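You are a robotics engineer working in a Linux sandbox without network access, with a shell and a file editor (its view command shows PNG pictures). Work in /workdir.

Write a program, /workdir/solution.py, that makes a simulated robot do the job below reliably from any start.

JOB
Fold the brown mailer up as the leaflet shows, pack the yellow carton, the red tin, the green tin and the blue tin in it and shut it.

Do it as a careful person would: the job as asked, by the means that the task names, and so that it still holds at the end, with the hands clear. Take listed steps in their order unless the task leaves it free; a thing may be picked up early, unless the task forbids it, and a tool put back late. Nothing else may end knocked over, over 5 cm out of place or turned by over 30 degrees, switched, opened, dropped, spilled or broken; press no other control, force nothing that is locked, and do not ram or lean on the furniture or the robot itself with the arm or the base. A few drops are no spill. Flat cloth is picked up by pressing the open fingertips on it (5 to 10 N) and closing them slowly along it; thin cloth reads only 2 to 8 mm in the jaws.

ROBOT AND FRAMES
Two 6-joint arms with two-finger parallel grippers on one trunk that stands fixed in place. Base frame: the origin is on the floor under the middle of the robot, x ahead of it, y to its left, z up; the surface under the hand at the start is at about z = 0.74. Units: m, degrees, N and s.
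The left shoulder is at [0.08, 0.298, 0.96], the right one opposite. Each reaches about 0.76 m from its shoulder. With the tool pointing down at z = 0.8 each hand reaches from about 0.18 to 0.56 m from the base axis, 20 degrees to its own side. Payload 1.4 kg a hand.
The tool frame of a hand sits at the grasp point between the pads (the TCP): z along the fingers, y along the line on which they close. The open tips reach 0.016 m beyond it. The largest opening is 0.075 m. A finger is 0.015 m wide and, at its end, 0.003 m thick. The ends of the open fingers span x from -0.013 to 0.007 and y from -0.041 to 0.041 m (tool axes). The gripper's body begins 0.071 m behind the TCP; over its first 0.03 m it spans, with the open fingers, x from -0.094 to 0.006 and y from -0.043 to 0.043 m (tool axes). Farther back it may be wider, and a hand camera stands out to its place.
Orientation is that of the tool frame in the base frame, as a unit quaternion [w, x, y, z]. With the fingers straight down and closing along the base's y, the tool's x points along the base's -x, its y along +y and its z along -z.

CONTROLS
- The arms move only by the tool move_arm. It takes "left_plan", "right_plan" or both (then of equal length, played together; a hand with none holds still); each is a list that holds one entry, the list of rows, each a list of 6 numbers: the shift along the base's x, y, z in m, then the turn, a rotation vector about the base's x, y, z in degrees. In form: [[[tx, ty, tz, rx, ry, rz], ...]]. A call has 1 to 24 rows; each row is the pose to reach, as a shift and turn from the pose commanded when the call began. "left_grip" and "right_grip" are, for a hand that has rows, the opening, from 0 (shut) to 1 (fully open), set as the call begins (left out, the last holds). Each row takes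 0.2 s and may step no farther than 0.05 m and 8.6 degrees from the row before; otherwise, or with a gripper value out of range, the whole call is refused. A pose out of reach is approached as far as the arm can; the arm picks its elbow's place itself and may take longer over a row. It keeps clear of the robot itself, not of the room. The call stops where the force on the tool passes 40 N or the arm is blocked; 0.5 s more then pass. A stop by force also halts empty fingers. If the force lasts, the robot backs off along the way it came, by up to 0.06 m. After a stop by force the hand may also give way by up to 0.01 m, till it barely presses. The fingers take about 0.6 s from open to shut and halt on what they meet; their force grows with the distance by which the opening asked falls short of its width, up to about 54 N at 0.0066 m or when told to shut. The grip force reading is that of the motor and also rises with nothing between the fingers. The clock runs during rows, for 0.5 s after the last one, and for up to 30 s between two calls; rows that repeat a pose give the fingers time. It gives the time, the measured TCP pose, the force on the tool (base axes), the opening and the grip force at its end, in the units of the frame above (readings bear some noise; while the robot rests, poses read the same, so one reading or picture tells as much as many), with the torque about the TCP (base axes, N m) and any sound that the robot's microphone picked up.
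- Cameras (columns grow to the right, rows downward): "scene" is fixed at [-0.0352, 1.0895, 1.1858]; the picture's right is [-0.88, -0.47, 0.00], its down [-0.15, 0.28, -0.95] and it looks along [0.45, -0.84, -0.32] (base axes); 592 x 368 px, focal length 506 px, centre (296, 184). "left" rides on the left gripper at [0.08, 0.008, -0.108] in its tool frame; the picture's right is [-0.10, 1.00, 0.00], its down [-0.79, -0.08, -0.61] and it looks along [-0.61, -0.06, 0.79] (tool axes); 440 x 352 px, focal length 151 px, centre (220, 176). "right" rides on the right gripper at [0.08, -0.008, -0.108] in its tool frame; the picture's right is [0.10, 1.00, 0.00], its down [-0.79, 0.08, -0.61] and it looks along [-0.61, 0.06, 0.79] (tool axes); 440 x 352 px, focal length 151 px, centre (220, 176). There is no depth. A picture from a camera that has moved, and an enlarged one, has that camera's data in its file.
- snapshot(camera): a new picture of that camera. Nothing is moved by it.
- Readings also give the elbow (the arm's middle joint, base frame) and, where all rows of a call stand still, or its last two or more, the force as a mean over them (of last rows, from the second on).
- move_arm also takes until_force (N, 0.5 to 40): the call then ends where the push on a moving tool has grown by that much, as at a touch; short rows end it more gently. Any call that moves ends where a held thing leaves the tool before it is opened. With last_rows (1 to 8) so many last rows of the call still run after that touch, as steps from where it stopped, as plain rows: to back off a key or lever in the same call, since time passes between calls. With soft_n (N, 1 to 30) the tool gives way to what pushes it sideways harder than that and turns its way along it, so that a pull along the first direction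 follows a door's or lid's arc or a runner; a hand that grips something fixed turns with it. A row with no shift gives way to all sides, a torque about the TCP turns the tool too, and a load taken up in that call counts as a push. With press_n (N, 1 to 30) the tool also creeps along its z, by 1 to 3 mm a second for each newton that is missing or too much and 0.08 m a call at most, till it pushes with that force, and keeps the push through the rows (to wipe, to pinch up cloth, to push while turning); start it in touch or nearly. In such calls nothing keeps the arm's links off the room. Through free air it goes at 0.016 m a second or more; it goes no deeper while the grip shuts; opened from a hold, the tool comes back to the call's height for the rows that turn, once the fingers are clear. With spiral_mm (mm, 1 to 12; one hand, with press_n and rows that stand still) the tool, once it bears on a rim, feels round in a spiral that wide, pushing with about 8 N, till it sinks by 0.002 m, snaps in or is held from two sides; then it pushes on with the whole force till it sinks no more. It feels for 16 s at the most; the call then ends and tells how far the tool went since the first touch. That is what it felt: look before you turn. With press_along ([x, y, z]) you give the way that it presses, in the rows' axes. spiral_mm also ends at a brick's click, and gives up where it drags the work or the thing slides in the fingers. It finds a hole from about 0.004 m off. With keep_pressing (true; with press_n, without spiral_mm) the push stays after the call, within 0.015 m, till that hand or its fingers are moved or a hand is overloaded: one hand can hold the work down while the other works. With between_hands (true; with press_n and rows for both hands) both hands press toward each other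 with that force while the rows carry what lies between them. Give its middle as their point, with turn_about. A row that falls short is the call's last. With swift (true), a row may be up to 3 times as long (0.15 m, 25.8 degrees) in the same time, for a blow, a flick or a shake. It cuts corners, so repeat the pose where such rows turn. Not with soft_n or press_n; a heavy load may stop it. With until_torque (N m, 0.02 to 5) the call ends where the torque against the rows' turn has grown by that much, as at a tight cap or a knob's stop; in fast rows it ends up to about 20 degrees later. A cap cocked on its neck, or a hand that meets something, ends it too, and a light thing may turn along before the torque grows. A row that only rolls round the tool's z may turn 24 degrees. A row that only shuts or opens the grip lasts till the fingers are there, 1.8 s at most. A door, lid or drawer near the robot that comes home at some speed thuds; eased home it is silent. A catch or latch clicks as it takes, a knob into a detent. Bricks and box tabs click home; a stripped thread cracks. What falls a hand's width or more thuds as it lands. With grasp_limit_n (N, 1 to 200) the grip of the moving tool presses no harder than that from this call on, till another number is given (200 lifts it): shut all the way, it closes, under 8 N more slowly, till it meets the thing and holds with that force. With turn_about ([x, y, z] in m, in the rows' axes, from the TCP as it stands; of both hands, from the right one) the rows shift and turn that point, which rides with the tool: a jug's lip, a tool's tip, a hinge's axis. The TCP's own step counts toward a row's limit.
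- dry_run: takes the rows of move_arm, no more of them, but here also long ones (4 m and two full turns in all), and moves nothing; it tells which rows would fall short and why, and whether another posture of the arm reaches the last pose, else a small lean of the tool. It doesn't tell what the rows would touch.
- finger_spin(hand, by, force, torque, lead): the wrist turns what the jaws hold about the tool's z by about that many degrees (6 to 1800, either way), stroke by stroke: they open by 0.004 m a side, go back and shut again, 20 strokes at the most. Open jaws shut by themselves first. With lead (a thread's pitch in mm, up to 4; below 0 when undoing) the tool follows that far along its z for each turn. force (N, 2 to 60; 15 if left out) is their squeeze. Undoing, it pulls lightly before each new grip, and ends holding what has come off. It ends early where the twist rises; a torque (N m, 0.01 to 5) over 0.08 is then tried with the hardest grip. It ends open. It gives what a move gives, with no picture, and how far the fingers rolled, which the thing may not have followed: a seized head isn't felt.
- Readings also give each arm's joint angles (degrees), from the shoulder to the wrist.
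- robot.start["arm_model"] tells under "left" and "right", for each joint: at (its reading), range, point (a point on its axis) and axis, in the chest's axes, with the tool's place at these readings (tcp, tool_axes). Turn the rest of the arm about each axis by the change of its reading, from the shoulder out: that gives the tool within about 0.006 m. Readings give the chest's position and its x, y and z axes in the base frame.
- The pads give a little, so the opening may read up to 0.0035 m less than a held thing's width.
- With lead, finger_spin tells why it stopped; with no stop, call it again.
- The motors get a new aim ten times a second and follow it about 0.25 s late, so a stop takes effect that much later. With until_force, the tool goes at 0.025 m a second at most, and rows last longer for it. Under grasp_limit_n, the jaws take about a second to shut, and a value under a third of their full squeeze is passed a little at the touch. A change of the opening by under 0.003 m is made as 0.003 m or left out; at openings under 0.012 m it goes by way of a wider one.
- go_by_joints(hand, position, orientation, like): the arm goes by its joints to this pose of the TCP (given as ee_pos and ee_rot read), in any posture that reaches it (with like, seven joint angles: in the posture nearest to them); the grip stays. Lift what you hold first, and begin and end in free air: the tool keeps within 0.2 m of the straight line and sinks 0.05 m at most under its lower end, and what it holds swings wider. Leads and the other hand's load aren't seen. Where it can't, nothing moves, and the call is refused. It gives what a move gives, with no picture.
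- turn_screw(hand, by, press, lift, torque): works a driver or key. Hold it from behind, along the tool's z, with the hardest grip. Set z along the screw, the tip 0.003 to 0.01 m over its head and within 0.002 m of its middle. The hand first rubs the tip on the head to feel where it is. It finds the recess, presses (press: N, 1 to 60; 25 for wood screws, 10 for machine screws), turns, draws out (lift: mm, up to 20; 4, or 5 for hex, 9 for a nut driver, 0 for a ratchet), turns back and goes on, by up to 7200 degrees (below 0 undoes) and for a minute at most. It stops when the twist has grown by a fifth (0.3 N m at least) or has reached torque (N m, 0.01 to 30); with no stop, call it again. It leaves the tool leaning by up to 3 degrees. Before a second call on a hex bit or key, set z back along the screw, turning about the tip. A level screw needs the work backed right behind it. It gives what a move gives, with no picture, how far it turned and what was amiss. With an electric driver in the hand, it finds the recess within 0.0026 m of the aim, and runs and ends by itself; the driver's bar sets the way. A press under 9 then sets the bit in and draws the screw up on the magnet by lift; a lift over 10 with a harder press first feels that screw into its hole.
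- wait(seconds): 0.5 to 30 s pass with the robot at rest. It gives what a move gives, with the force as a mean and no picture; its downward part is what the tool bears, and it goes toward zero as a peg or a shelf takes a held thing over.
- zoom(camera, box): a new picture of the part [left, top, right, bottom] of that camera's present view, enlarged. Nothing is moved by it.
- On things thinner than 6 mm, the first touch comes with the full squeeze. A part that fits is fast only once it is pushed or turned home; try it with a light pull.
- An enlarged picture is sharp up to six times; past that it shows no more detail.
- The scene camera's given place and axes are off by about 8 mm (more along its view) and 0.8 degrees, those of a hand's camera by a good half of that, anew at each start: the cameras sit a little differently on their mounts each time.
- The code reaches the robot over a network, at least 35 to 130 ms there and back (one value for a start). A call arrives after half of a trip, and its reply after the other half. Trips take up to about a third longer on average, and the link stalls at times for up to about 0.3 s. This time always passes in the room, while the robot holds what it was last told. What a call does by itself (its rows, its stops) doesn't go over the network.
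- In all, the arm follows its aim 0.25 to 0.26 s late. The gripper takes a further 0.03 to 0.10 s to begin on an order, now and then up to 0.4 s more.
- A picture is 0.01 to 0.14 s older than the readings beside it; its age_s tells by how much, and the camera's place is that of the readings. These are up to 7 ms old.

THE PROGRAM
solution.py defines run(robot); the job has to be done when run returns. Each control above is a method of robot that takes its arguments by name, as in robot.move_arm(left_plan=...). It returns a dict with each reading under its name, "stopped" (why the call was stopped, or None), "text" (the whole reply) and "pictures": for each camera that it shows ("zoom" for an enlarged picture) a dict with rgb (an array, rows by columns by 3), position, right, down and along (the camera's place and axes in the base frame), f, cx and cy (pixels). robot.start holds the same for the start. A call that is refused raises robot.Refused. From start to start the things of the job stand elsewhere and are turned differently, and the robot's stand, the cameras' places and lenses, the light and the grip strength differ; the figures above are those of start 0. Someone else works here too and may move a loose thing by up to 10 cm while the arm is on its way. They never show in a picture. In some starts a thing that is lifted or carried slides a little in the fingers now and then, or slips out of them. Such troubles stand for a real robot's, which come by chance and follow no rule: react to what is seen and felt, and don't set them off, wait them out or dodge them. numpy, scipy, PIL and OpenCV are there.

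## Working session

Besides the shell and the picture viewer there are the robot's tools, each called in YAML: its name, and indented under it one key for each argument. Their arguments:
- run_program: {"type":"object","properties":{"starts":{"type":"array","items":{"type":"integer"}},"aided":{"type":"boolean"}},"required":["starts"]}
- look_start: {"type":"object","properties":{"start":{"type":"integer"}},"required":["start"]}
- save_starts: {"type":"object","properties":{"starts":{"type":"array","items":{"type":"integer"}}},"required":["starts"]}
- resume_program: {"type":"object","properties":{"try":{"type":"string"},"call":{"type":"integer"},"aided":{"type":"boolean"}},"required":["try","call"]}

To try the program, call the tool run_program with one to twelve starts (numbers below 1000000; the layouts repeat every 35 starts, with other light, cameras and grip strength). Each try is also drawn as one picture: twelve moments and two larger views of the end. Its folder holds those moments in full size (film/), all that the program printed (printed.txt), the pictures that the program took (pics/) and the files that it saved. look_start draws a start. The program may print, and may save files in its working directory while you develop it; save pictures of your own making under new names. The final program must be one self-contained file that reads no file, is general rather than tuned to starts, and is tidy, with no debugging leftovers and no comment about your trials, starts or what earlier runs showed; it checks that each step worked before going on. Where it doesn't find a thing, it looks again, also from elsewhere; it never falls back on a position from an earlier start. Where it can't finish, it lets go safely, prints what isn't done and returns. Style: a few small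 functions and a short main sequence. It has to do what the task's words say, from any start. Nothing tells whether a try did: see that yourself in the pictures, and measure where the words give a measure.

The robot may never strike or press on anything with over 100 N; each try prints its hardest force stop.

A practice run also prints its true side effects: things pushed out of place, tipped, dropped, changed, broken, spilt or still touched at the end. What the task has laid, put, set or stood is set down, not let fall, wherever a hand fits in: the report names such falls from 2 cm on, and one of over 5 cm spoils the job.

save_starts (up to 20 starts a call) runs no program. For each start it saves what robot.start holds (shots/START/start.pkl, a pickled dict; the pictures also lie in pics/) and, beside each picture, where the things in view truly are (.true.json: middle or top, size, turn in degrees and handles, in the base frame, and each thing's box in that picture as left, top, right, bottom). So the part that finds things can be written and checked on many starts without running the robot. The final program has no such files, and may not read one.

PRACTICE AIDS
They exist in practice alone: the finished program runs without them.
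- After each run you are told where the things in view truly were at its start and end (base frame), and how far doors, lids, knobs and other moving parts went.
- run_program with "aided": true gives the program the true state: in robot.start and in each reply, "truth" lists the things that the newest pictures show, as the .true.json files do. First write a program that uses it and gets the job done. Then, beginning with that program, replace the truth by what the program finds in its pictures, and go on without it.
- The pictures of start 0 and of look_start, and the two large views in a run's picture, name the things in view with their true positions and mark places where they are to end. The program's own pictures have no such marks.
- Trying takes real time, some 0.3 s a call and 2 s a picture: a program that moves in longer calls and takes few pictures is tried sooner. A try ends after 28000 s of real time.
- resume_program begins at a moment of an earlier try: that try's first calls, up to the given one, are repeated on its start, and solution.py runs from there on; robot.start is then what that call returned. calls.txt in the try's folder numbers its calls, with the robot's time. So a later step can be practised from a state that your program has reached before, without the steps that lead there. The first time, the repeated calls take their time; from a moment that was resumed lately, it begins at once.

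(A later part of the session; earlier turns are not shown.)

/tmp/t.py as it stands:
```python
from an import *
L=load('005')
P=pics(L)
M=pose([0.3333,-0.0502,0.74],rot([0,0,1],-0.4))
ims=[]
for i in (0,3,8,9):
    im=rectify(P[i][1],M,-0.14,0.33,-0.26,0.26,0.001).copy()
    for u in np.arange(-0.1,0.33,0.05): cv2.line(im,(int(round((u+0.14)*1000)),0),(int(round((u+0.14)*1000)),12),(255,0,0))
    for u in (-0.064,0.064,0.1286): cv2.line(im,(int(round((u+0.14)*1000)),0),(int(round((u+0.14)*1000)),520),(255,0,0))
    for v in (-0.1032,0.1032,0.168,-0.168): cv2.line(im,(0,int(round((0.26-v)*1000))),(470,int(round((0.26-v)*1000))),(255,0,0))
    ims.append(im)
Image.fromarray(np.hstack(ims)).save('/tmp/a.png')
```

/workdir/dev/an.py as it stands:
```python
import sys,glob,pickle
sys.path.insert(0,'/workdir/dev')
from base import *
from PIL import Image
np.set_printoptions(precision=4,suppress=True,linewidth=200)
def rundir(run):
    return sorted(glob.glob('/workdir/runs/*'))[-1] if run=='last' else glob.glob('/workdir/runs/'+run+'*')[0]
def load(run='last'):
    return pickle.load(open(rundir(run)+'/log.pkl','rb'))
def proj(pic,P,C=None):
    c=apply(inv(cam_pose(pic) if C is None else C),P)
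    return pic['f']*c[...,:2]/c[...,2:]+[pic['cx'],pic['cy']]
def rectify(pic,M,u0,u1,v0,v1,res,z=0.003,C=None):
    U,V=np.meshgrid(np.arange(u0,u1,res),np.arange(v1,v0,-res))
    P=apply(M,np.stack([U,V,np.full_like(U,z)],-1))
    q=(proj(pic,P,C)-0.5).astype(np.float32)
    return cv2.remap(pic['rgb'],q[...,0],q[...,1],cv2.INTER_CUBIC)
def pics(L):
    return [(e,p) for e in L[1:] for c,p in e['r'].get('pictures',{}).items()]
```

```bash
cd /workdir && cat src/70_strokes.py src/75_goods.py
```

```text
# ---------------------------------------------------------------- planning strokes

def touch(R, point, normal, tip=TIP):
    """Tool poses that lay the fingertips on a surface at this point; the normal points to the fingers' side."""
    return pose(point + (np.abs(normal @ R) @ TIP_HALF)[..., None] * normal - R @ tip, R)


def choices(*families):
    """Every mix of some families of values, with its cost; a family maps values to costs."""
    for mix in itertools.product(*[family.items() for family in families]):
        yield *[value for value, _ in mix], sum(cost for _, cost in mix)


def near(best, step, count, cost):
    """A family of values round the best one, which cost more with each step."""
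    return {best + i * step: abs(i) * cost for i in range(-count, count + 1)}


class Stroke:
    """A way of one tool, with the shape that the mailer has at each of its poses."""

    def __init__(self, arm, tools, shapes, gaps, score):
        self.arm, self.tools, self.shapes, self.gaps, self.score = arm, tools, shapes, gaps, score

    def balls(self):
        balls = [coarse(self.arm.balls(q, gap)) for q, gap in zip(self.arm.joints_for(self.tools), self.gaps)]
        return [np.concatenate(part) for part in zip(*balls)]


def rank(cell, arm, ways, shapes, gap=0, touched=(), ignored=(), beside=None, count=1, depth=0.03):
    """The best of these ways (pairs of cost and poses): within reach, with room all round, and cheap.

    The last `depth` of the fingers may meet the touched panels. beside holds balls to keep clear of.
    """
    other = cell.other(arm)
    if beside is None and other.push.any():
        beside = coarse(other.balls(other.q))
    cost, tools = (np.array(column) for column in zip(*ways))
    joints, gap = arm.joints_for(tools), np.broadcast_to(gap, len(shapes))
    reach = joint_room(joints).min(1) - np.maximum(np.abs(np.diff(joints, axis=1)).max((1, 2), initial=0) - 90, 0)
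    cost = cost + np.maximum(15 - reach, 0) * 0.5
    order, strokes = [i for i in np.argsort(cost, kind='stable') if reach[i] > 3], []
    others = [name for name in PANELS if name not in touched and name not in ignored]
    for first in range(0, len(order), 40):
        keep = np.array(order[first:first + 40])
        if len(strokes) >= count and strokes[count - 1].score > 12 - cost[keep[0]]:
            break
        room = np.full(len(keep), 0.012)
        for step in np.argsort(np.arange(len(shapes)) % 3, kind='stable'):
            centres, radii = balls = arm.balls(joints[keep, step], gap[step])
            back = np.r_[np.tile(TIP[2] - FINGER[:, 2], 2), np.ones(len(radii) - 2 * len(FINGER))]
            gaps = [cell.fixed_gaps(balls), (centres[..., 2] - TABLE - radii)[:, back > 0.03].min(1) * 2,
                    (shapes[step].clearance(centres[:, back > depth], touched) - radii[back > depth]).min(1),
                    (shapes[step].clearance(centres, others) - radii).min(1)]
            if beside is not None:
                gaps.append((ball_gaps(coarse(balls), beside) - 0.014) / 2)
            room = np.min([room] + gaps, 0)
            keep, room = keep[room > 0], room[room > 0]
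            if not len(keep):
                break
        strokes += [Stroke(arm, tools[i], shapes, gap, left * 1000 - cost[i]) for i, left in zip(keep, room)]
        strokes.sort(key=lambda stroke: -stroke.score)
    return strokes[:count]


def best(strokes, what):
    if not strokes:
        raise Failed(f'no way to {what}')
    return max(strokes, key=lambda stroke: stroke.score)


def flat_panels(shapes):
    return [name for name in PANELS if all(shape.frames[name][2, 2] > 0.995 for shape in shapes)]


def hold_ways(cell, arm, strokes, spots):
    """Ways for a hand to hold the base down at one of these spots (with their costs) through the strokes, and to leave."""
    shapes = [shape for stroke in strokes for shape in stroke.shapes[::-1]]
    place, beside = shapes[0].place, [np.concatenate(part) for part in zip(*[stroke.balls() for stroke in strokes])]
    turns = list(choices(near(0, 15, 12, 0), near(0, 12, 3, 1.5)))
    R, costs = np.array([rot(Z, spin) @ rot(Y, pitch) @ DOWN for spin, pitch, _ in turns]), np.array([cost for *_, cost in turns])
    back, holds = pose(-np.r_[np.zeros(len(shapes)), 0.04, 0.08][:, None] * Z), []
    for gap in (FULL_GAP, 0.045):
        ways = []
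        for (u, v), extra in spots.items():
            tips = [u, v, 0] + np.array([1, -1])[:, None, None] * R[:, :, 1] * (gap / 2 + 0.002)
            under = [name for name in flat_panels(shapes) if PANELS[name].beyond(np.array([u, v, 0])) < 0]
            borne = (PANELS[under[0]].beyond(tips) < -0.005).all(0)
            ways += [(cost + extra + 70 * (FULL_GAP - gap), place @ tool @ back)
                     for cost, tool in zip(costs[borne], touch(R[borne], np.array([u, v, CARD]), Z))]
        holds += rank(cell, arm, ways, shapes + shapes[:1] * 2, gap, flat_panels(shapes), beside=beside, depth=0.02)
    return holds


def with_hold(cell, strokes, spots, what, steps=None):
    """The best pair of one of these strokes and a hold by the other hand, for all of it or its first steps."""
    pairs = []
    for stroke in sorted(strokes, key=lambda stroke: -stroke.score):
        if pairs and stroke.score + 6 < max(pair[0] for pair in pairs):
            break
        held = Stroke(stroke.arm, stroke.tools[:steps], stroke.shapes[:steps], stroke.gaps[:steps], 0)
        pairs += [(stroke.score + hold.score, stroke, hold) for hold in hold_ways(cell, cell.other(stroke.arm), [held], spots)]
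    if not pairs:
        raise Failed(f'no way to {what}')
    return max(pairs, key=lambda pair: pair[0])[1:]


# ---------------------------------------------------------------- plain moves on the mailer

def approach(cell, arm, tool, grip=0, way=Z):
    """Come to just short of a pose along the given way."""
    cell.travel(arm, moved(tool, 0.03 * way), grip)
    cell.follow(arm, [moved(tool, 0.008 * way)], rest=1)
    cell.settle(arm)


def press_down(cell, arm, tool, force, at=TIP):
    """From just above, press the fingertips down at this pose. Returns how much higher they rest."""
    arm.push_at, arm.push = at, -2 * Z
    cell.follow(arm, [moved(tool, -0.001 * Z)], pace=0.004, rest=1)
    arm.push = -7 * Z
    cell.follow(arm, [tool], rest=1)
    higher = apply(arm.tool, at)[2] - apply(tool, at)[2]
    for share in (0.6, 1):
        arm.push = -max(share * force, 7) * Z
        cell.follow(arm, [moved(tool, higher * Z)], rest=1)
    return higher


def hold_down(cell, hold, force=22):
    approach(cell, hold.arm, hold.tools[0], hold.gaps[0])
    press_down(cell, hold.arm, hold.tools[0], force)


def let_go(cell, arm, way=0.025 * Z):
    arm.slacken()
    cell.follow(arm, [arm.aim, moved(arm.aim, way)], pace=0.015)


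def drag(cell, goal):
    """Slide the blank to a place with one fingertip pressed on each side panel."""
    start, shapes = cell.mailer.place, [Mailer(blend(cell.mailer.place, goal, t), cell.mailer.angles) for t in np.linspace(0, 1, 7)]
    strokes = {}
    for arm in cell.arms.values():
        ways = [(cost, [shape.place @ touch(leaning(lean, toward, spin), np.array([u, v * arm.side, CARD]), Z) for shape in shapes])
                for u, v, lean, toward, spin, cost in choices(near(0, 0.04, 1, 2), near(0.135, 0.06, 1, 2), {0: 0, 15: 3},
                                                              near(0, 90, 2, 0), near(0, 30, 5, 0))]
        beside = next(iter(strokes.values())).balls() if strokes else None
        strokes[arm] = best(rank(cell, arm, ways, shapes, touched=flat_panels(shapes), beside=beside, depth=0.02), 'slide the blank')
    cell.park(cell.arms['right'])
    for arm, stroke in strokes.items():
        approach(cell, arm, stroke.tools[0])
    for arm, stroke in strokes.items():
        stroke.tools = moved(stroke.tools, press_down(cell, arm, stroke.tools[0], 9) * Z)
    for steps in ([1, 2], [3, 4], [5, 6], [6]):
        for arm, stroke in strokes.items():
            arm.push = -9 * Z + 3 * unit(apply(stroke.tools[-1], TIP) - apply(stroke.tools[0], TIP))
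        cell.follow_both({arm: stroke.tools[steps] for arm, stroke in strokes.items()})
        for arm in strokes:
            cell.make_up(arm, [1, 1, 0, 1, 1, 1])
    for arm in strokes:
        arm.slacken()
    cell.follow_both({arm: [arm.aim, moved(arm.aim, 0.03 * Z)] for arm in strokes}, pace=0.015)
    cell.mailer = shapes[-1]


# ---------------------------------------------------------------- moving the goods

PAD = np.array([-0.001, 0, 0.008])
LOOKOUTS = np.array([(0.32, 0.1, 1.0), (0.3, 0.5, 1.0), (0.45, 0.25, 1.0)])
PACKED = {'yellow carton': (0.002, -0.056), 'red tin': (-0.022, 0.052), 'green tin': (0.029, 0.031), 'blue tin': (-0.013, -0.005)}


def locate(cell, name, first=None):
    """Find an item in a hand's picture; failing that, look from other places."""
    arms = sorted(cell.arms.values(), key=lambda arm: arm is not first)
    for arm, lookout in [(arm, None) for arm in arms] + [(arm, at) for at in LOOKOUTS for arm in arms]:
        if lookout is not None:
            cell.park(cell.other(arm))
            cell.travel(arm, pose(lookout * [1, arm.side, 1], rot(Y, 20) @ DOWN), FULL_GAP)
        item, miss = find_item(cell.view(arm), name)
        if miss < 0.004:
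            cell.items[name] = item
            return item
    raise Failed(f'the {name} is nowhere to be seen')


def grasp_ways(cell, arm, item, hold, places, gap, rolls=(0,)):
    """The best way down to the item at one of these places (pairs of cost and pose), however it may be turned there."""
    spins, ways = pose(R=[rot(Z, spin) for spin in range(0, 360, 15 if item.round else 180)]), []
    for roll in rolls:
        tipped = turn_about(-np.sign(roll) * item.size[1] / 2 * Y, X, roll) @ hold
        ways += [(cost + abs(roll) / 4, [moved(tool, rise * Z) for rise in (0.075, 0.04, 0)])
                 for cost, place in places for tool in place @ spins @ tipped]
    return rank(cell, arm, ways, [cell.mailer] * 3, gap, ignored=flat_panels([cell.mailer]))


def plan_move(cell, name, targets):
    """The strokes that take an item and that put it at one of the targets."""
    item, plans = cell.items.pop(name), []
    for pitch, cost in {0: 0, -12: 0.2, -24: 0.5, -33: 1, -42: 1.5, 12: 1, 24: 2}.items():
        R = rot(Y, pitch) @ DOWN
        hold = pose((0.014 + abs(pitch) / 18000) * Z - R @ PAD, R)
        for arm in cell.arms.values():
            if not plans or max(plan[0] for plan in plans) < 23.5 - cost:
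                plans += [(take.score + put.score - cost, take, put)
                          for take in grasp_ways(cell, arm, item, hold, [(0, item.place)], item.size[1] + 0.02)
                          for put in grasp_ways(cell, arm, item, hold, targets, item.size[1] + 0.006, (0, -7, 7, -14, 14))]
    cell.items[name] = item
    if not plans:
        raise Failed(f'no way to move the {name}')
    return max(plans, key=lambda plan: plan[0])[1:]


def lower(cell, arm, tool):
    """Come straight down to a pose. Tells whether the hand got there."""
    cell.follow(arm, [moved(tool, 0.026 * Z)], pace=0.012, rest=1)
    cell.settle(arm)
    why = cell.follow(arm, [moved(tool, 0.006 * Z)], pace=0.006, rest=1)
    if why or distance(arm.tool, arm.aim)[0] > 0.007:
        return False
    cell.make_up(arm, most=0.5)
    return not cell.follow(arm, [tool], pace=0.004, rest=1)


def take_item(cell, name, targets):
    """Grasp an item where it now lies and lift it. Returns the stroke that puts it down, or None if that failed."""
    take, put = plan_move(cell, name, targets)
    arm, planned = take.arm, cell.items[name]
    cell.park(cell.other(arm))
    cell.travel(arm, take.tools[0], planned.size[1] + 0.022)
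    cell.follow(arm, take.tools[1:2], pace=0.012, rest=1)
    item = locate(cell, name, arm)
    turn = 0 if item.round else (distance_on_table(planned.place, item.place)[1] + 90) % 180 - 90
    print('  seen', name, arm.name, take.score, put.score, xyyaw(planned.place), xyyaw(item.place))
    if distance(planned.place, item.place)[0] > 0.012 or abs(turn) > 10:
        return None
    tool = pose(item.place[:3, 3], rot(Z, turn)) @ moved(take.tools[2], -planned.place[:3, 3])
    cell.follow(arm, [moved(tool, 0.04 * Z)])
    if lower(cell, arm, tool):
        cell.follow(arm, [tool], grip=0, rest=5, grasp_limit_n=20)
        print('  gap', arm.gap, offset(tool, arm.tool) * 1000)
        if holds(arm, item):
            del cell.items[name]
            arm.load = np.array([[*apply(inv(tool) @ item.place, item.size * [x, 0, 0.5]), 0.022] for x in (-0.25, 0.25)])
            cell.follow(arm, [moved(tool, 0.075 * Z)], pace=0.012)
            return put
    release(cell, arm, item)
    return None


def holds(arm, item):
    return abs(arm.gap - item.size[1] + 0.001) < 0.004


def release(cell, arm, item):
    cell.follow(arm, [arm.aim], grip=item.size[1] + 0.007, rest=3, grasp_limit_n=200)
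    arm.load = np.zeros((0, 4))
    cell.follow(arm, [moved(arm.aim, 0.075 * Z)], pace=0.012)


def move_item(cell, name, targets):
    """Bring an item to one of the targets, and see that it got there."""
    for _ in range(8):
        item = cell.items[name]
        put = take_item(cell, name, targets)
        if put:
            cell.travel(put.arm, put.tools[0])
            print('  lower', holds(put.arm, item) and lower(cell, put.arm, moved(put.tools[2], -0.001 * Z)), put.arm.force)
            release(cell, put.arm, item)
            cell.look_at(put.arm, apply(put.tools[2], PAD) + np.c_[0.036 * COMPASS, np.zeros(len(COMPASS))])
            item = locate(cell, name, put.arm)
            print('  put', min(distance(item.place, place)[0] for _, place in targets))
            if min(distance(item.place, place)[0] for _, place in targets) < 0.012:
                return
    raise Failed(f'the {name} could not be put in its place')
```

```bash
cd /workdir && cat src/80_folding.py dev/t.py dev/lib.py
```

```text
# ---------------------------------------------------------------- folding

def pry_ways(cell, arm, name, width, alongs):
    """Ways to pinch a flat panel between its edge and the card behind its crease, and to roll it up."""
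    mailer, strokes = cell.mailer, []
    out, axis = mailer.way(name, PANELS[name].out), mailer.way(name, PANELS[name].axis)
    for roll in (50, 42, 36, 30):
        rolls, ways = np.linspace(-1.5, roll, 5), []
        for along, lean, sign, cost in choices(alongs, near(0, 8, 5, 2), {1: 0, -1: 0}):
            point = mailer.point(name, along, width - 0.069, CARD / 2)
            start = touch(rot(out, lean) @ axes(-Z, np.cross(sign * out, -Z)), point, Z, TIP - sign * 0.0355 * Y)
            ways.append((cost + (50 - roll) / 2, [turn_about(point, axis, a) @ start for a in rolls]))
        shapes = [mailer.folded({name: max(a, 0) * 1.1}) for a in rolls]
        strokes += rank(cell, arm, ways, shapes, FULL_GAP, list(PANELS), depth=0.02)
    return strokes


def pry_up(cell, name, width, alongs):
    """Give a flat panel a lasting bend, so that a finger fits under it."""
    stroke = best([way for arm in cell.arms.values() for way in pry_ways(cell, arm, name, width, alongs)], 'pry up the ' + name)
    arm, start, roll = stroke.arm, stroke.tools[0], distance(*stroke.tools[[0, -1]])[1]
    out, axis = cell.mailer.way(name, PANELS[name].out), cell.mailer.way(name, PANELS[name].axis)
    inward = -np.sign(start[:3, 1] @ out) * Y
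    print('pry', name, arm.name, stroke.score, roll, start[:3, 2])
    cell.park(cell.other(arm))
    approach(cell, arm, start, FULL_GAP)
    press_down(cell, arm, start, 24)
    start, arm.lead, arm.push_at = arm.tool, np.zeros(6), TIP + 0.015 * inward
    cell.follow(arm, [start], rest=1)
    print(arm.force, arm.gap, tips(cell, arm))
    cell.follow(arm, [start], grip=0.05, rest=5, grasp_limit_n=14)
    print(arm.force, arm.gap, tips(cell, arm))
    start, arm.push_at = arm.tool, TIP + arm.gap / 2 * inward
    tools = [turn_about(apply(start, arm.push_at), axis, a) @ start for a in np.linspace(0, roll, 5)]
    for tool, force in zip(tools[1:], (22, 18, 15, 15)):
        arm.push = -force * Z
        cell.follow(arm, [tool], pace=0.005)
        print(arm.force, arm.gap, tips(cell, arm), tang(cell, name))
    cell.follow(arm, tools[2:3], pace=0.006)
    arm.slacken()
    cell.follow(arm, [arm.aim, moved(arm.aim, 0.002 * Z)], grip=FULL_GAP, rest=2, grasp_limit_n=200)
    let_go(cell, arm, -0.04 * arm.tool[:3, 2])


def lay_on(shape, name, turn, along, out):
    """The pose in which the shut fingers touch a panel's outer face, with their tips as near as may be to this point."""
    normal = -shape.way(name, Z)
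    tool = touch(shape.place[:3, :3] @ turn, shape.point(name, along, out, -CARD / 2), normal)
    balls = hand_balls(0)[:2 * len(FINGER)]
    local = apply(inv(shape.frames[name]) @ tool, balls[:, :3])
    return moved(tool, normal * (local[:, 2] + balls[:, 3])[PANELS[name].beyond(local) < 0.001].max(initial=0))


def skim(mailer, turn, u, v):
    """The pose with the fingertips just clear of the table at this place."""
    return touch(mailer.place[:3, :3] @ turn, apply(mailer.place, [u, v, 0.003]), Z)


def lid_lift_ways(cell, arm):
    """Ways to slip the shut fingers under a wing from the side, up to its root, and to lift the lid by it."""
    mailer, side = cell.mailer, arm.side
    shapes = [mailer.folded({'back': bend, 'lid': 0.15 * bend}) for bend in (0, 0, 0, 15, 35, 60, 88)]
    ways = []
    for lean, turned, cost in choices(near(55, 5, 1, 2), near(0, 12, 2, 1.5)):
        turn = leaning(lean, side * (90 + turned), 90 - 90 * side)
        entry = [skim(mailer, turn, 0.195, side * v) for v in (0.156, 0.12, 0.088)]
        ways.append((cost, entry + [moved(entry[2], shape.point('lid', 0, 0.0664) - shapes[0].point('lid', 0, 0.0664))
                                    for shape in shapes[3:]]))
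    return rank(cell, arm, ways, shapes, touched=['lid', 'back'], ignored=[arm.name + ' wing'], count=3)


def back_wall_ways(cell, arm):
    """Ways to bring the shut fingers behind the half-raised lid from the side, and to fold the back wall far over."""
    mailer, side, rest = cell.mailer, arm.side, cell.mailer.angles['back']
    bends = [rest, rest, *np.linspace(rest + 8, 154, 8)]
    shapes = [mailer.folded({'back': bend, 'lid': 4 * (bend > rest)}) for bend in bends]
    ways = []
    for lean, toward, spin, cost in choices(near(52, 6, 1, 0), near(65, 15, 3, 0), near(0, 30, 6, 0)):
        path = [lay_on(shape, 'lid', leaning(np.interp(bend, (90, 154), (lean, 28)), side * toward, spin), side * 0.073, 0.018)
                for shape, bend in zip(shapes, bends)]
        aside = [moved(path[0], mailer.way('lid', [0, side * v, -0.008])) for v in (0.05, 0)]
        ways.append((cost, aside + path[2:]))
    return rank(cell, arm, ways, shapes, touched=['lid', 'back', arm.name + ' wing'], count=3, depth=0.04)


def front_wall_ways(cell, arm):
    """Ways to slip the shut fingers under the front wall's edge, and to carry it up and over."""
    mailer, rest = cell.mailer, cell.mailer.angles['front']
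    bends = [rest, rest, *np.linspace(rest + 10, 130, 7), 143, 154]
    shapes = [mailer.folded({'front': bend}) for bend in bends]
    edge = apply(inv(mailer.place), mailer.point('front', 0, 0.0646))[0]
    ways = []
    for along, lean, turned, spin, cost in choices(near(arm.side * 0.045, 0.03, 1, 1), near(52, 6, 2, 2.5), near(0, 12, 3, 1.5),
                                                   {0: 0, 180: 0}):
        turns = [leaning(np.interp(bend, (60, 138), (lean, 35)), 180 + turned, spin) for bend in bends]
        ways.append((cost, [skim(mailer, turns[0], edge + u, along) for u in (-0.008, min(rest / 2500, 0.012))]
                     + [lay_on(shape, 'front', turn, along, 0.0646 - min(bend / 2000, 0.018))
                        for shape, turn, bend in zip(shapes[2:], turns[2:], bends[2:])]))
    return rank(cell, arm, ways, shapes, touched=['front'], depth=0.075, count=3)


def sweep(cell, stroke, free, dwell=10, most=1, way=Z):
    """Play a stroke whose first poses meet no load, stay at its end while the crease sets, and ease off again."""
    arm, tools = stroke.arm, stroke.tools
    approach(cell, arm, tools[0], way=way)
    cell.follow(arm, tools[:free], pace=0.006)
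    for tool in tools[free:]:
        why = cell.shove(arm, [tool], most)
        print('  ', arm.force, arm.lead, cell.other(arm).force, why)
        peek(cell, 'step')
    cell.follow(arm, tools[-1:], rest=1)
    cell.robot.wait(seconds=dwell)
    peek(cell, 'end')
    arm.slacken()


def ear_ways(cell, arm, end):
    """Ways to push an ear round its crease with the shut fingertips, low down and from the side."""
    mailer, name, sign = cell.mailer, f'{arm.name} {end} ear', -1 if end == 'front' else 1
    rest = mailer.angles[name]
    bends = [rest, rest, *np.linspace(rest + 20, 146, 6)]
    shapes, ways = [mailer.folded({name: bend}) for bend in bends], []
    for lean, first, last, spin, cost in choices(near(46, 8, 2, 0.7), near(58, 13, 2, 0.7), near(105, 15, 1, 1), near(0, 30, 6, 0)):
        turns = [leaning(lean, arm.side * (90 - sign * (90 - toward)), spin + arm.side * sign * (first - toward) * 0.7)
                 for toward in np.interp(bends, (0, 140), (first, last))]
        path = [lay_on(shape, name, turn, -sign * 0.017, 0.04) for shape, turn in zip(shapes, turns)]
        ways.append((cost, [moved(path[0], mailer.way(name, -0.008 * Z))] + path[1:]))
    return rank(cell, arm, ways, shapes, touched=[name], count=3, depth=0.06)


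def upright_ways(cell, arm, name):
    """Ways to push the front or back wall upright from outside."""
    mailer, sign = cell.mailer, -1 if name == 'front' else 1
    shapes, ways = [mailer.folded({name: bend}) for bend in (min(mailer.angles[name], 84) - 8, 84, 93)], []
    for along, lean, toward, spin, cost in choices(near(0.065, 0.015, 1, 1), near(25, 12, 2, 0.7), near(50, 25, 2, 0.5), near(0, 30, 6, 0)):
        turn = leaning(lean, arm.side * (90 - sign * (90 - toward)), spin)
        ways.append((cost, [lay_on(shape, name, turn, arm.side * along, 0.045) for shape in shapes]))
    return rank(cell, arm, ways, [mailer] + shapes[1:], touched=[name], count=3, depth=0.04)


def flap_ways(cell, arm, name, point, bend, lid_leans=(0,)):
    """Ways to pinch a wing or the tuck at this point of the blank, and to turn it round its crease."""
    mailer, strokes = cell.mailer, []
    shares = np.r_[0, np.linspace(0, 1, int(abs(bend - mailer.angles[name]) / 22) + 2)]
    for lean in lid_leans:
        shapes = [mailer.folded({name: mailer.angles[name] * (1 - t) + bend * t, 'lid': mailer.angles['lid'] + lean * t}) for t in shares]
        ways = []
        for slant, sign, cost in choices(near(15, 15, 4, 0.5), {1: 0, -1: 0}):
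            z = rot(Z, slant * np.sign(point[1])) @ -X
            R = axes(z, np.cross(sign * Z, z))
            grip = pose([*point, CARD / 2] - R @ TIP, R)
            ways.append((cost + abs(lean) / 10, [mailer.frames[name] @ grip @ pose(-0.035 * Z)] + [shape.frames[name] @ grip for shape in shapes[1:]]))
        strokes += rank(cell, arm, ways, shapes, [0.03, 0.03] + [0.003] * (len(shapes) - 2), ignored=[name], count=2)
    return strokes


def turn_flap(cell, stroke, dwell=8):
    arm, tools = stroke.arm, stroke.tools
    cell.travel(arm, tools[0], 0.03, exact=True)
    cell.follow(arm, tools[1:2], rest=1)
    cell.follow(arm, tools[1:2], grip=0, rest=4, grasp_limit_n=30)
    print('  gap', arm.gap)
    cell.shove(arm, tools[2:], 0.5)
    cell.robot.wait(seconds=dwell)
    peek(cell, 'turned')
    back = 1 + int(round((len(tools) - 2) * 0.6))
    cell.follow(arm, tools[back:][::-1])
    cell.follow(arm, [arm.aim], grip=0.03, rest=2, grasp_limit_n=200)
    let_go(cell, arm, -0.05 * arm.tool[:3, 2])


# Raising a side, step by step: the angles of its outer, top and inner creases, how far from the inner crease the
# fingertips touch, the hand's lean, and its push (N).
RAISE = [(5, 1, 30, 0.05, 54, 0), (20, 3, 36, 0.044, 54, 0), (40, 4, 36, 0.034, 50, 0), (62, 5, 34, 0.02, 42, 0),
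         (80, 5, 33, 0.009, 35, 0), (90, 8, 36, 0.009, 30, 4), (90, 25, 38, 0.009, 26, 10), (90, 50, 40, 0.009, 20, 14),
         (90, 75, 42, 0.009, 14, 14), (90, 90, 45, 0.009, 10, 12)]
# Rolling it over with the jaws astride: the same, but with the air at the outer fingertip in place of a push.
ROLL = [(68, 62, 28, 0.044, 36, 0.014), (80, 60, 27, 0.044, 36, 0.001), (90, 60, 27, 0.044, 30, 0), (90, 72, 34, 0.044, 25, 0),
        (90, 80, 42, 0.044, 21, 0), (90, 85, 52, 0.048, 16, 0), (90, 87, 63, 0.053, 10, 0), (90, 87, 74, 0.058, 2, 0),
        (90, 90, 90, 0.058, 0, 0)]


def side_shape(mailer, side, outer, top, inner):
    ears = {f'{side} {end} ear': max(mailer.angles[f'{side} {end} ear'], outer) for end in ('front', 'back')}
    return mailer.folded({side + ' outer': outer, side + ' top': top, side + ' inner': inner} | ears)


def rank_side(cell, arm, ways, shapes, gaps=0):
    return rank(cell, arm, ways, shapes, gaps, [arm.name + ' inner'], depth=0.075, count=3,
                ignored=[f'{arm.name} {part}' for part in ('outer', 'top', 'front ear', 'back ear')])


def side_turn(arm, lean, pitch):
    return rot(Y, -pitch * (1 - lean / 54)) @ leaning(lean, arm.side * 90, 90 - 90 * arm.side)


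def side_choices():
    return choices(near(0, 0.0125, 2, 1.5), {0: 0, 7: 1, 14: 2, 21: 3.5, 28: 5})


def side_raise_ways(cell, arm):
    """Ways to slip the shut fingers under an inner wall, to raise the side, and to bend its narrow top over the ears."""
    mailer, name = cell.mailer, arm.name + ' inner'
    shapes = [side_shape(mailer, arm.name, *step[:3]) for step in RAISE]
    edge, ways = abs(apply(inv(mailer.place), mailer.point(name, 0, 0.0633))[1]), []
    for along, pitch, cost in side_choices():
        turns = [side_turn(arm, step[4], pitch) for step in RAISE]
        ways.append((cost, [skim(mailer, turns[0], along, arm.side * (edge + v)) for v in (0.008, -0.012)]
                     + [lay_on(shape, name, turn, along, step[3]) for shape, turn, step in zip(shapes, turns, RAISE)]))
    return rank_side(cell, arm, ways, [mailer, mailer] + shapes)


def side_roll_ways(cell, arm):
    """Ways to roll a raised side's inner wall down with one finger while the other bears on the outer wall, and to squeeze."""
    mailer, inner, outer = cell.mailer, arm.name + ' inner', arm.name + ' outer'
    shapes = [mailer] + [side_shape(mailer, arm.name, *step[:3]) for step in ROLL]
    ways = []
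    for along, pitch, cost in side_choices():
        path, gaps = [], []
        for shape, (*_, radius, lean, air) in zip(shapes, [(0.044, 38, 0.05), *ROLL]):
            R = mailer.place[:3, :3] @ side_turn(arm, lean, pitch)
            point, outward = shape.point(inner, along, radius, -CARD / 2), -shape.way(outer, Z)
            gap = (shape.point(outer, 0, 0, -CARD / 2 - air) - point) @ outward / abs(R[:, 1] @ outward)
            gaps.append(min(gap, FULL_GAP))
            path.append(pose(point - R @ (TIP - arm.side * gaps[-1] / 2 * Y), R))
        ways.append((cost, [moved(path[0], -0.008 * mailer.way(inner, Z))] + path[1:]))
    return rank_side(cell, arm, ways, shapes, gaps)


def wall_hold_ways(cell, arm):
    """Ways to take a finished side wall between the jaws."""
    mailer = cell.mailer
    ways = [(cost, [mailer.place @ touch(side_turn(arm, 0, pitch), np.array([along, arm.side * 0.0998, z]), Z) for z in (0.075, 0.014)])
            for along, pitch, cost in side_choices()]
    return rank(cell, arm, ways, [mailer] * 2, 0.03, ignored=[name for name in PANELS if name.startswith(arm.name) and 'wing' not in name])


def hold_wall(cell, arm):
    over, astride = best(wall_hold_ways(cell, arm), 'hold a side wall').tools
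    approach(cell, arm, over, 0.03)
    cell.follow(arm, [astride], rest=1)
    cell.settle(arm)
    cell.follow(arm, [astride], grip=0, rest=4, grasp_limit_n=40)
    arm.push = -12 * Z
    cell.follow(arm, [astride], rest=1)


def free_wall(cell, arm):
    arm.slacken()
    cell.follow(arm, [arm.aim], grip=0.03, rest=3, grasp_limit_n=200)
    let_go(cell, arm, 0.075 * Z)


def ridge_ways(cell, arm):
    """Ways to press on the inner edge of a rolled side's top."""
    shape = side_shape(cell.mailer, arm.name, 90, 90, 90)
    ways = [(cost, [shape.place @ touch(side_turn(arm, 0, pitch), np.array([along, arm.side * 0.098, 0.068]), Z)])
            for along, pitch, cost in side_choices()]
    return rank_side(cell, arm, ways, [shape])


def raise_side(cell, stroke):
    arm, tools = stroke.arm, stroke.tools
    approach(cell, arm, tools[0])
    cell.follow(arm, tools[1:2], pace=0.006)
    for tool, shape, (*_, force) in zip(tools[2:], stroke.shapes[2:], RAISE):
        arm.push = force * shape.way(arm.name + ' inner', Z)
        cell.shove(arm, [tool], 0.6, rest=1)
        note(cell, arm, 'raise')
    cell.robot.wait(seconds=5)
    arm.slacken()
    out = cell.mailer.way('base', arm.side * Y)
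    cell.follow(arm, [moved(arm.aim, rise * Z + way * out) for rise, way in ((0, 0), (0.012, 0.01), (0.02, 0.04), (0.04, 0.06))])


def roll_side(cell, stroke):
    arm, tools = stroke.arm, stroke.tools
    approach(cell, arm, tools[0], stroke.gaps[0], -tools[0][:3, 2])
    for tool, gap in zip(tools[1:-1], stroke.gaps[1:]):
        if cell.follow(arm, [tool], grip=gap, grasp_limit_n=15):
            cell.follow(arm, [tool])
        cell.make_up(arm, most=0.4)
        note(cell, arm, 'roll')
    cell.follow(arm, [blend(tools[-2], tools[-1], 0.5)], grip=0, rest=4, grasp_limit_n=15)
    note(cell, arm, '15')
    cell.follow(arm, tools[-1:], grip=0, rest=5, grasp_limit_n=35)
    note(cell, arm, '35')
    shut = 0.006 < arm.gap < 0.0115
    free_wall(cell, arm)
    return shut
exec(open('/workdir/dev/lib.py').read())
exec(open('/workdir/dev/harness.py').read())
class S: pass
cell=restore(S(),'/workdir/runs/068_start14/state_packed.pkl'); cell.items={}
ang=cell.mailer.angles|{'lid':0,'back':89}
def wing_push_ways(cell,arm,along=0.034,r=0.036):
    mailer,name=cell.mailer,arm.name+' wing'; rest=mailer.angles[name]
    bends=[rest,rest,*np.linspace(rest+20,153,6)]
    shapes,ways=[mailer.folded({name:b}) for b in bends],[]
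    for lean,first,last,spin,cost in choices(near(60,10,2,0.5),near(75,15,1,0.5),near(140,20,1,0.5),near(0,30,6,0)):
        turns=[leaning(lean,arm.side*t,spin) for t in np.interp(bends,(0,150),(first,last))]
        path=[lay_on(s,name,t,along-0.061,r) for s,t in zip(shapes,turns)]
        ways.append((cost,[moved(path[0],mailer.way(name,-0.008*Z))]+path[1:]))
    return rank(cell,arm,ways,shapes,touched=[name],count=1,depth=0.05)
arm=cell.arms['left']
for x in (0.30,0.35):
  for y in (-0.06,0.0):
    for yaw in (0,20,40):
        cell.mailer=Mailer(on_table(x,y,yaw),ang); t0=time.time()
        out=[]
        for pt,b in (((0.215,0.127),152),((0.19,0.13),152),((0.19,0.13),120)):
            s=flap_ways(cell,arm,'left wing',pt,b); out.append(max([round(float(k.score),1) for k in s],default=None))
        p=wing_push_ways(cell,arm)
        tk=[max([round(float(k.score),1) for k in flap_ways(cell,arm,'tuck',(0.285,v),105)],default=None) for v in (0.001,0.05)]
        h=wall_hold_ways(cell,cell.arms['right'])
        print(x,y,yaw,out,'push',[round(float(k.score),1) for k in p],'tuck',tk,'hold',[round(float(k.score),1) for k in h],round(time.time()-t0,1))
import glob,pickle,json,sys,os
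for f in sorted(glob.glob('/workdir/src/*.py')): exec(open(f).read())
from PIL import Image
np.set_printoptions(precision=2,suppress=True,linewidth=200)
def rundir(run):
    return sorted(glob.glob('/workdir/runs/*'))[-1] if run=='last' else glob.glob('/workdir/runs/'+run+'*')[0]
def load(run='last'):
    return pickle.load(open(rundir(run)+'/log.pkl','rb'))
def shot(s):
    d=pickle.load(open(f'/workdir/shots/{s}/start.pkl','rb')); T={}
    for c in ('scene','left','right'):
        for t in json.load(open(f'/workdir/shots/{s}/pics/000_{c}.true.json'))['things']: T[t['name']]=t
    return d,T
def xyyaw(T): return np.array([T[0,3]*1000,T[1,3]*1000,angle(T[1,0],T[0,0])])
def why_not(cell, arm, ways, shapes, gap=0, touched=(), ignored=(), beside=None, count=1, depth=0.03, top=6):
    cost, tools = (np.array(column) for column in zip(*ways)); joints = arm.joints_for(tools); reach = joint_room(joints).min(1)
    keep=np.nonzero(reach>3)[0][:1500]; print(len(ways),'ways',len(keep),'in reach; best reach',reach.max())
    if not len(keep):
        i=reach.argmax(); print(joints[i]); return []
    cats={}
    for step,shape in enumerate(shapes):
        centres, radii = balls = arm.balls(joints[keep, step], np.broadcast_to(gap,len(shapes))[step])
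        back = np.r_[np.tile(TIP[2] - FINGER[:, 2], 2), np.ones(len(radii) - 2 * len(FINGER))]
        g={'fixed':cell.fixed_gaps(balls),'table':(centres[..., 2] - TABLE - radii)[:, back > 0.03].min(1) * 2}
        for n in PANELS:
            if n in ignored: continue
            m=back>depth if n in touched else back>-1
            g[n]=(shape.clearance(centres[:,m],[n])-radii[m]).min(1)
        if beside is not None: g['beside']=(ball_gaps(coarse(balls), beside) - 0.014) / 2
        for k,v in g.items(): cats[k,step]=v
    keys=list(cats); A=np.array([cats[k] for k in keys])*1000
    for j in np.argsort(-A.min(0))[:top]:
        o=np.argsort(A[:,j])[:4]; print(keep[j],'cost',cost[keep[j]],'reach %.0f'%reach[keep[j]],tools[keep[j],0,:3,2],tools[keep[j],0,:3,0],[(keys[i],round(A[i,j],1)) for i in o])
    return []
```

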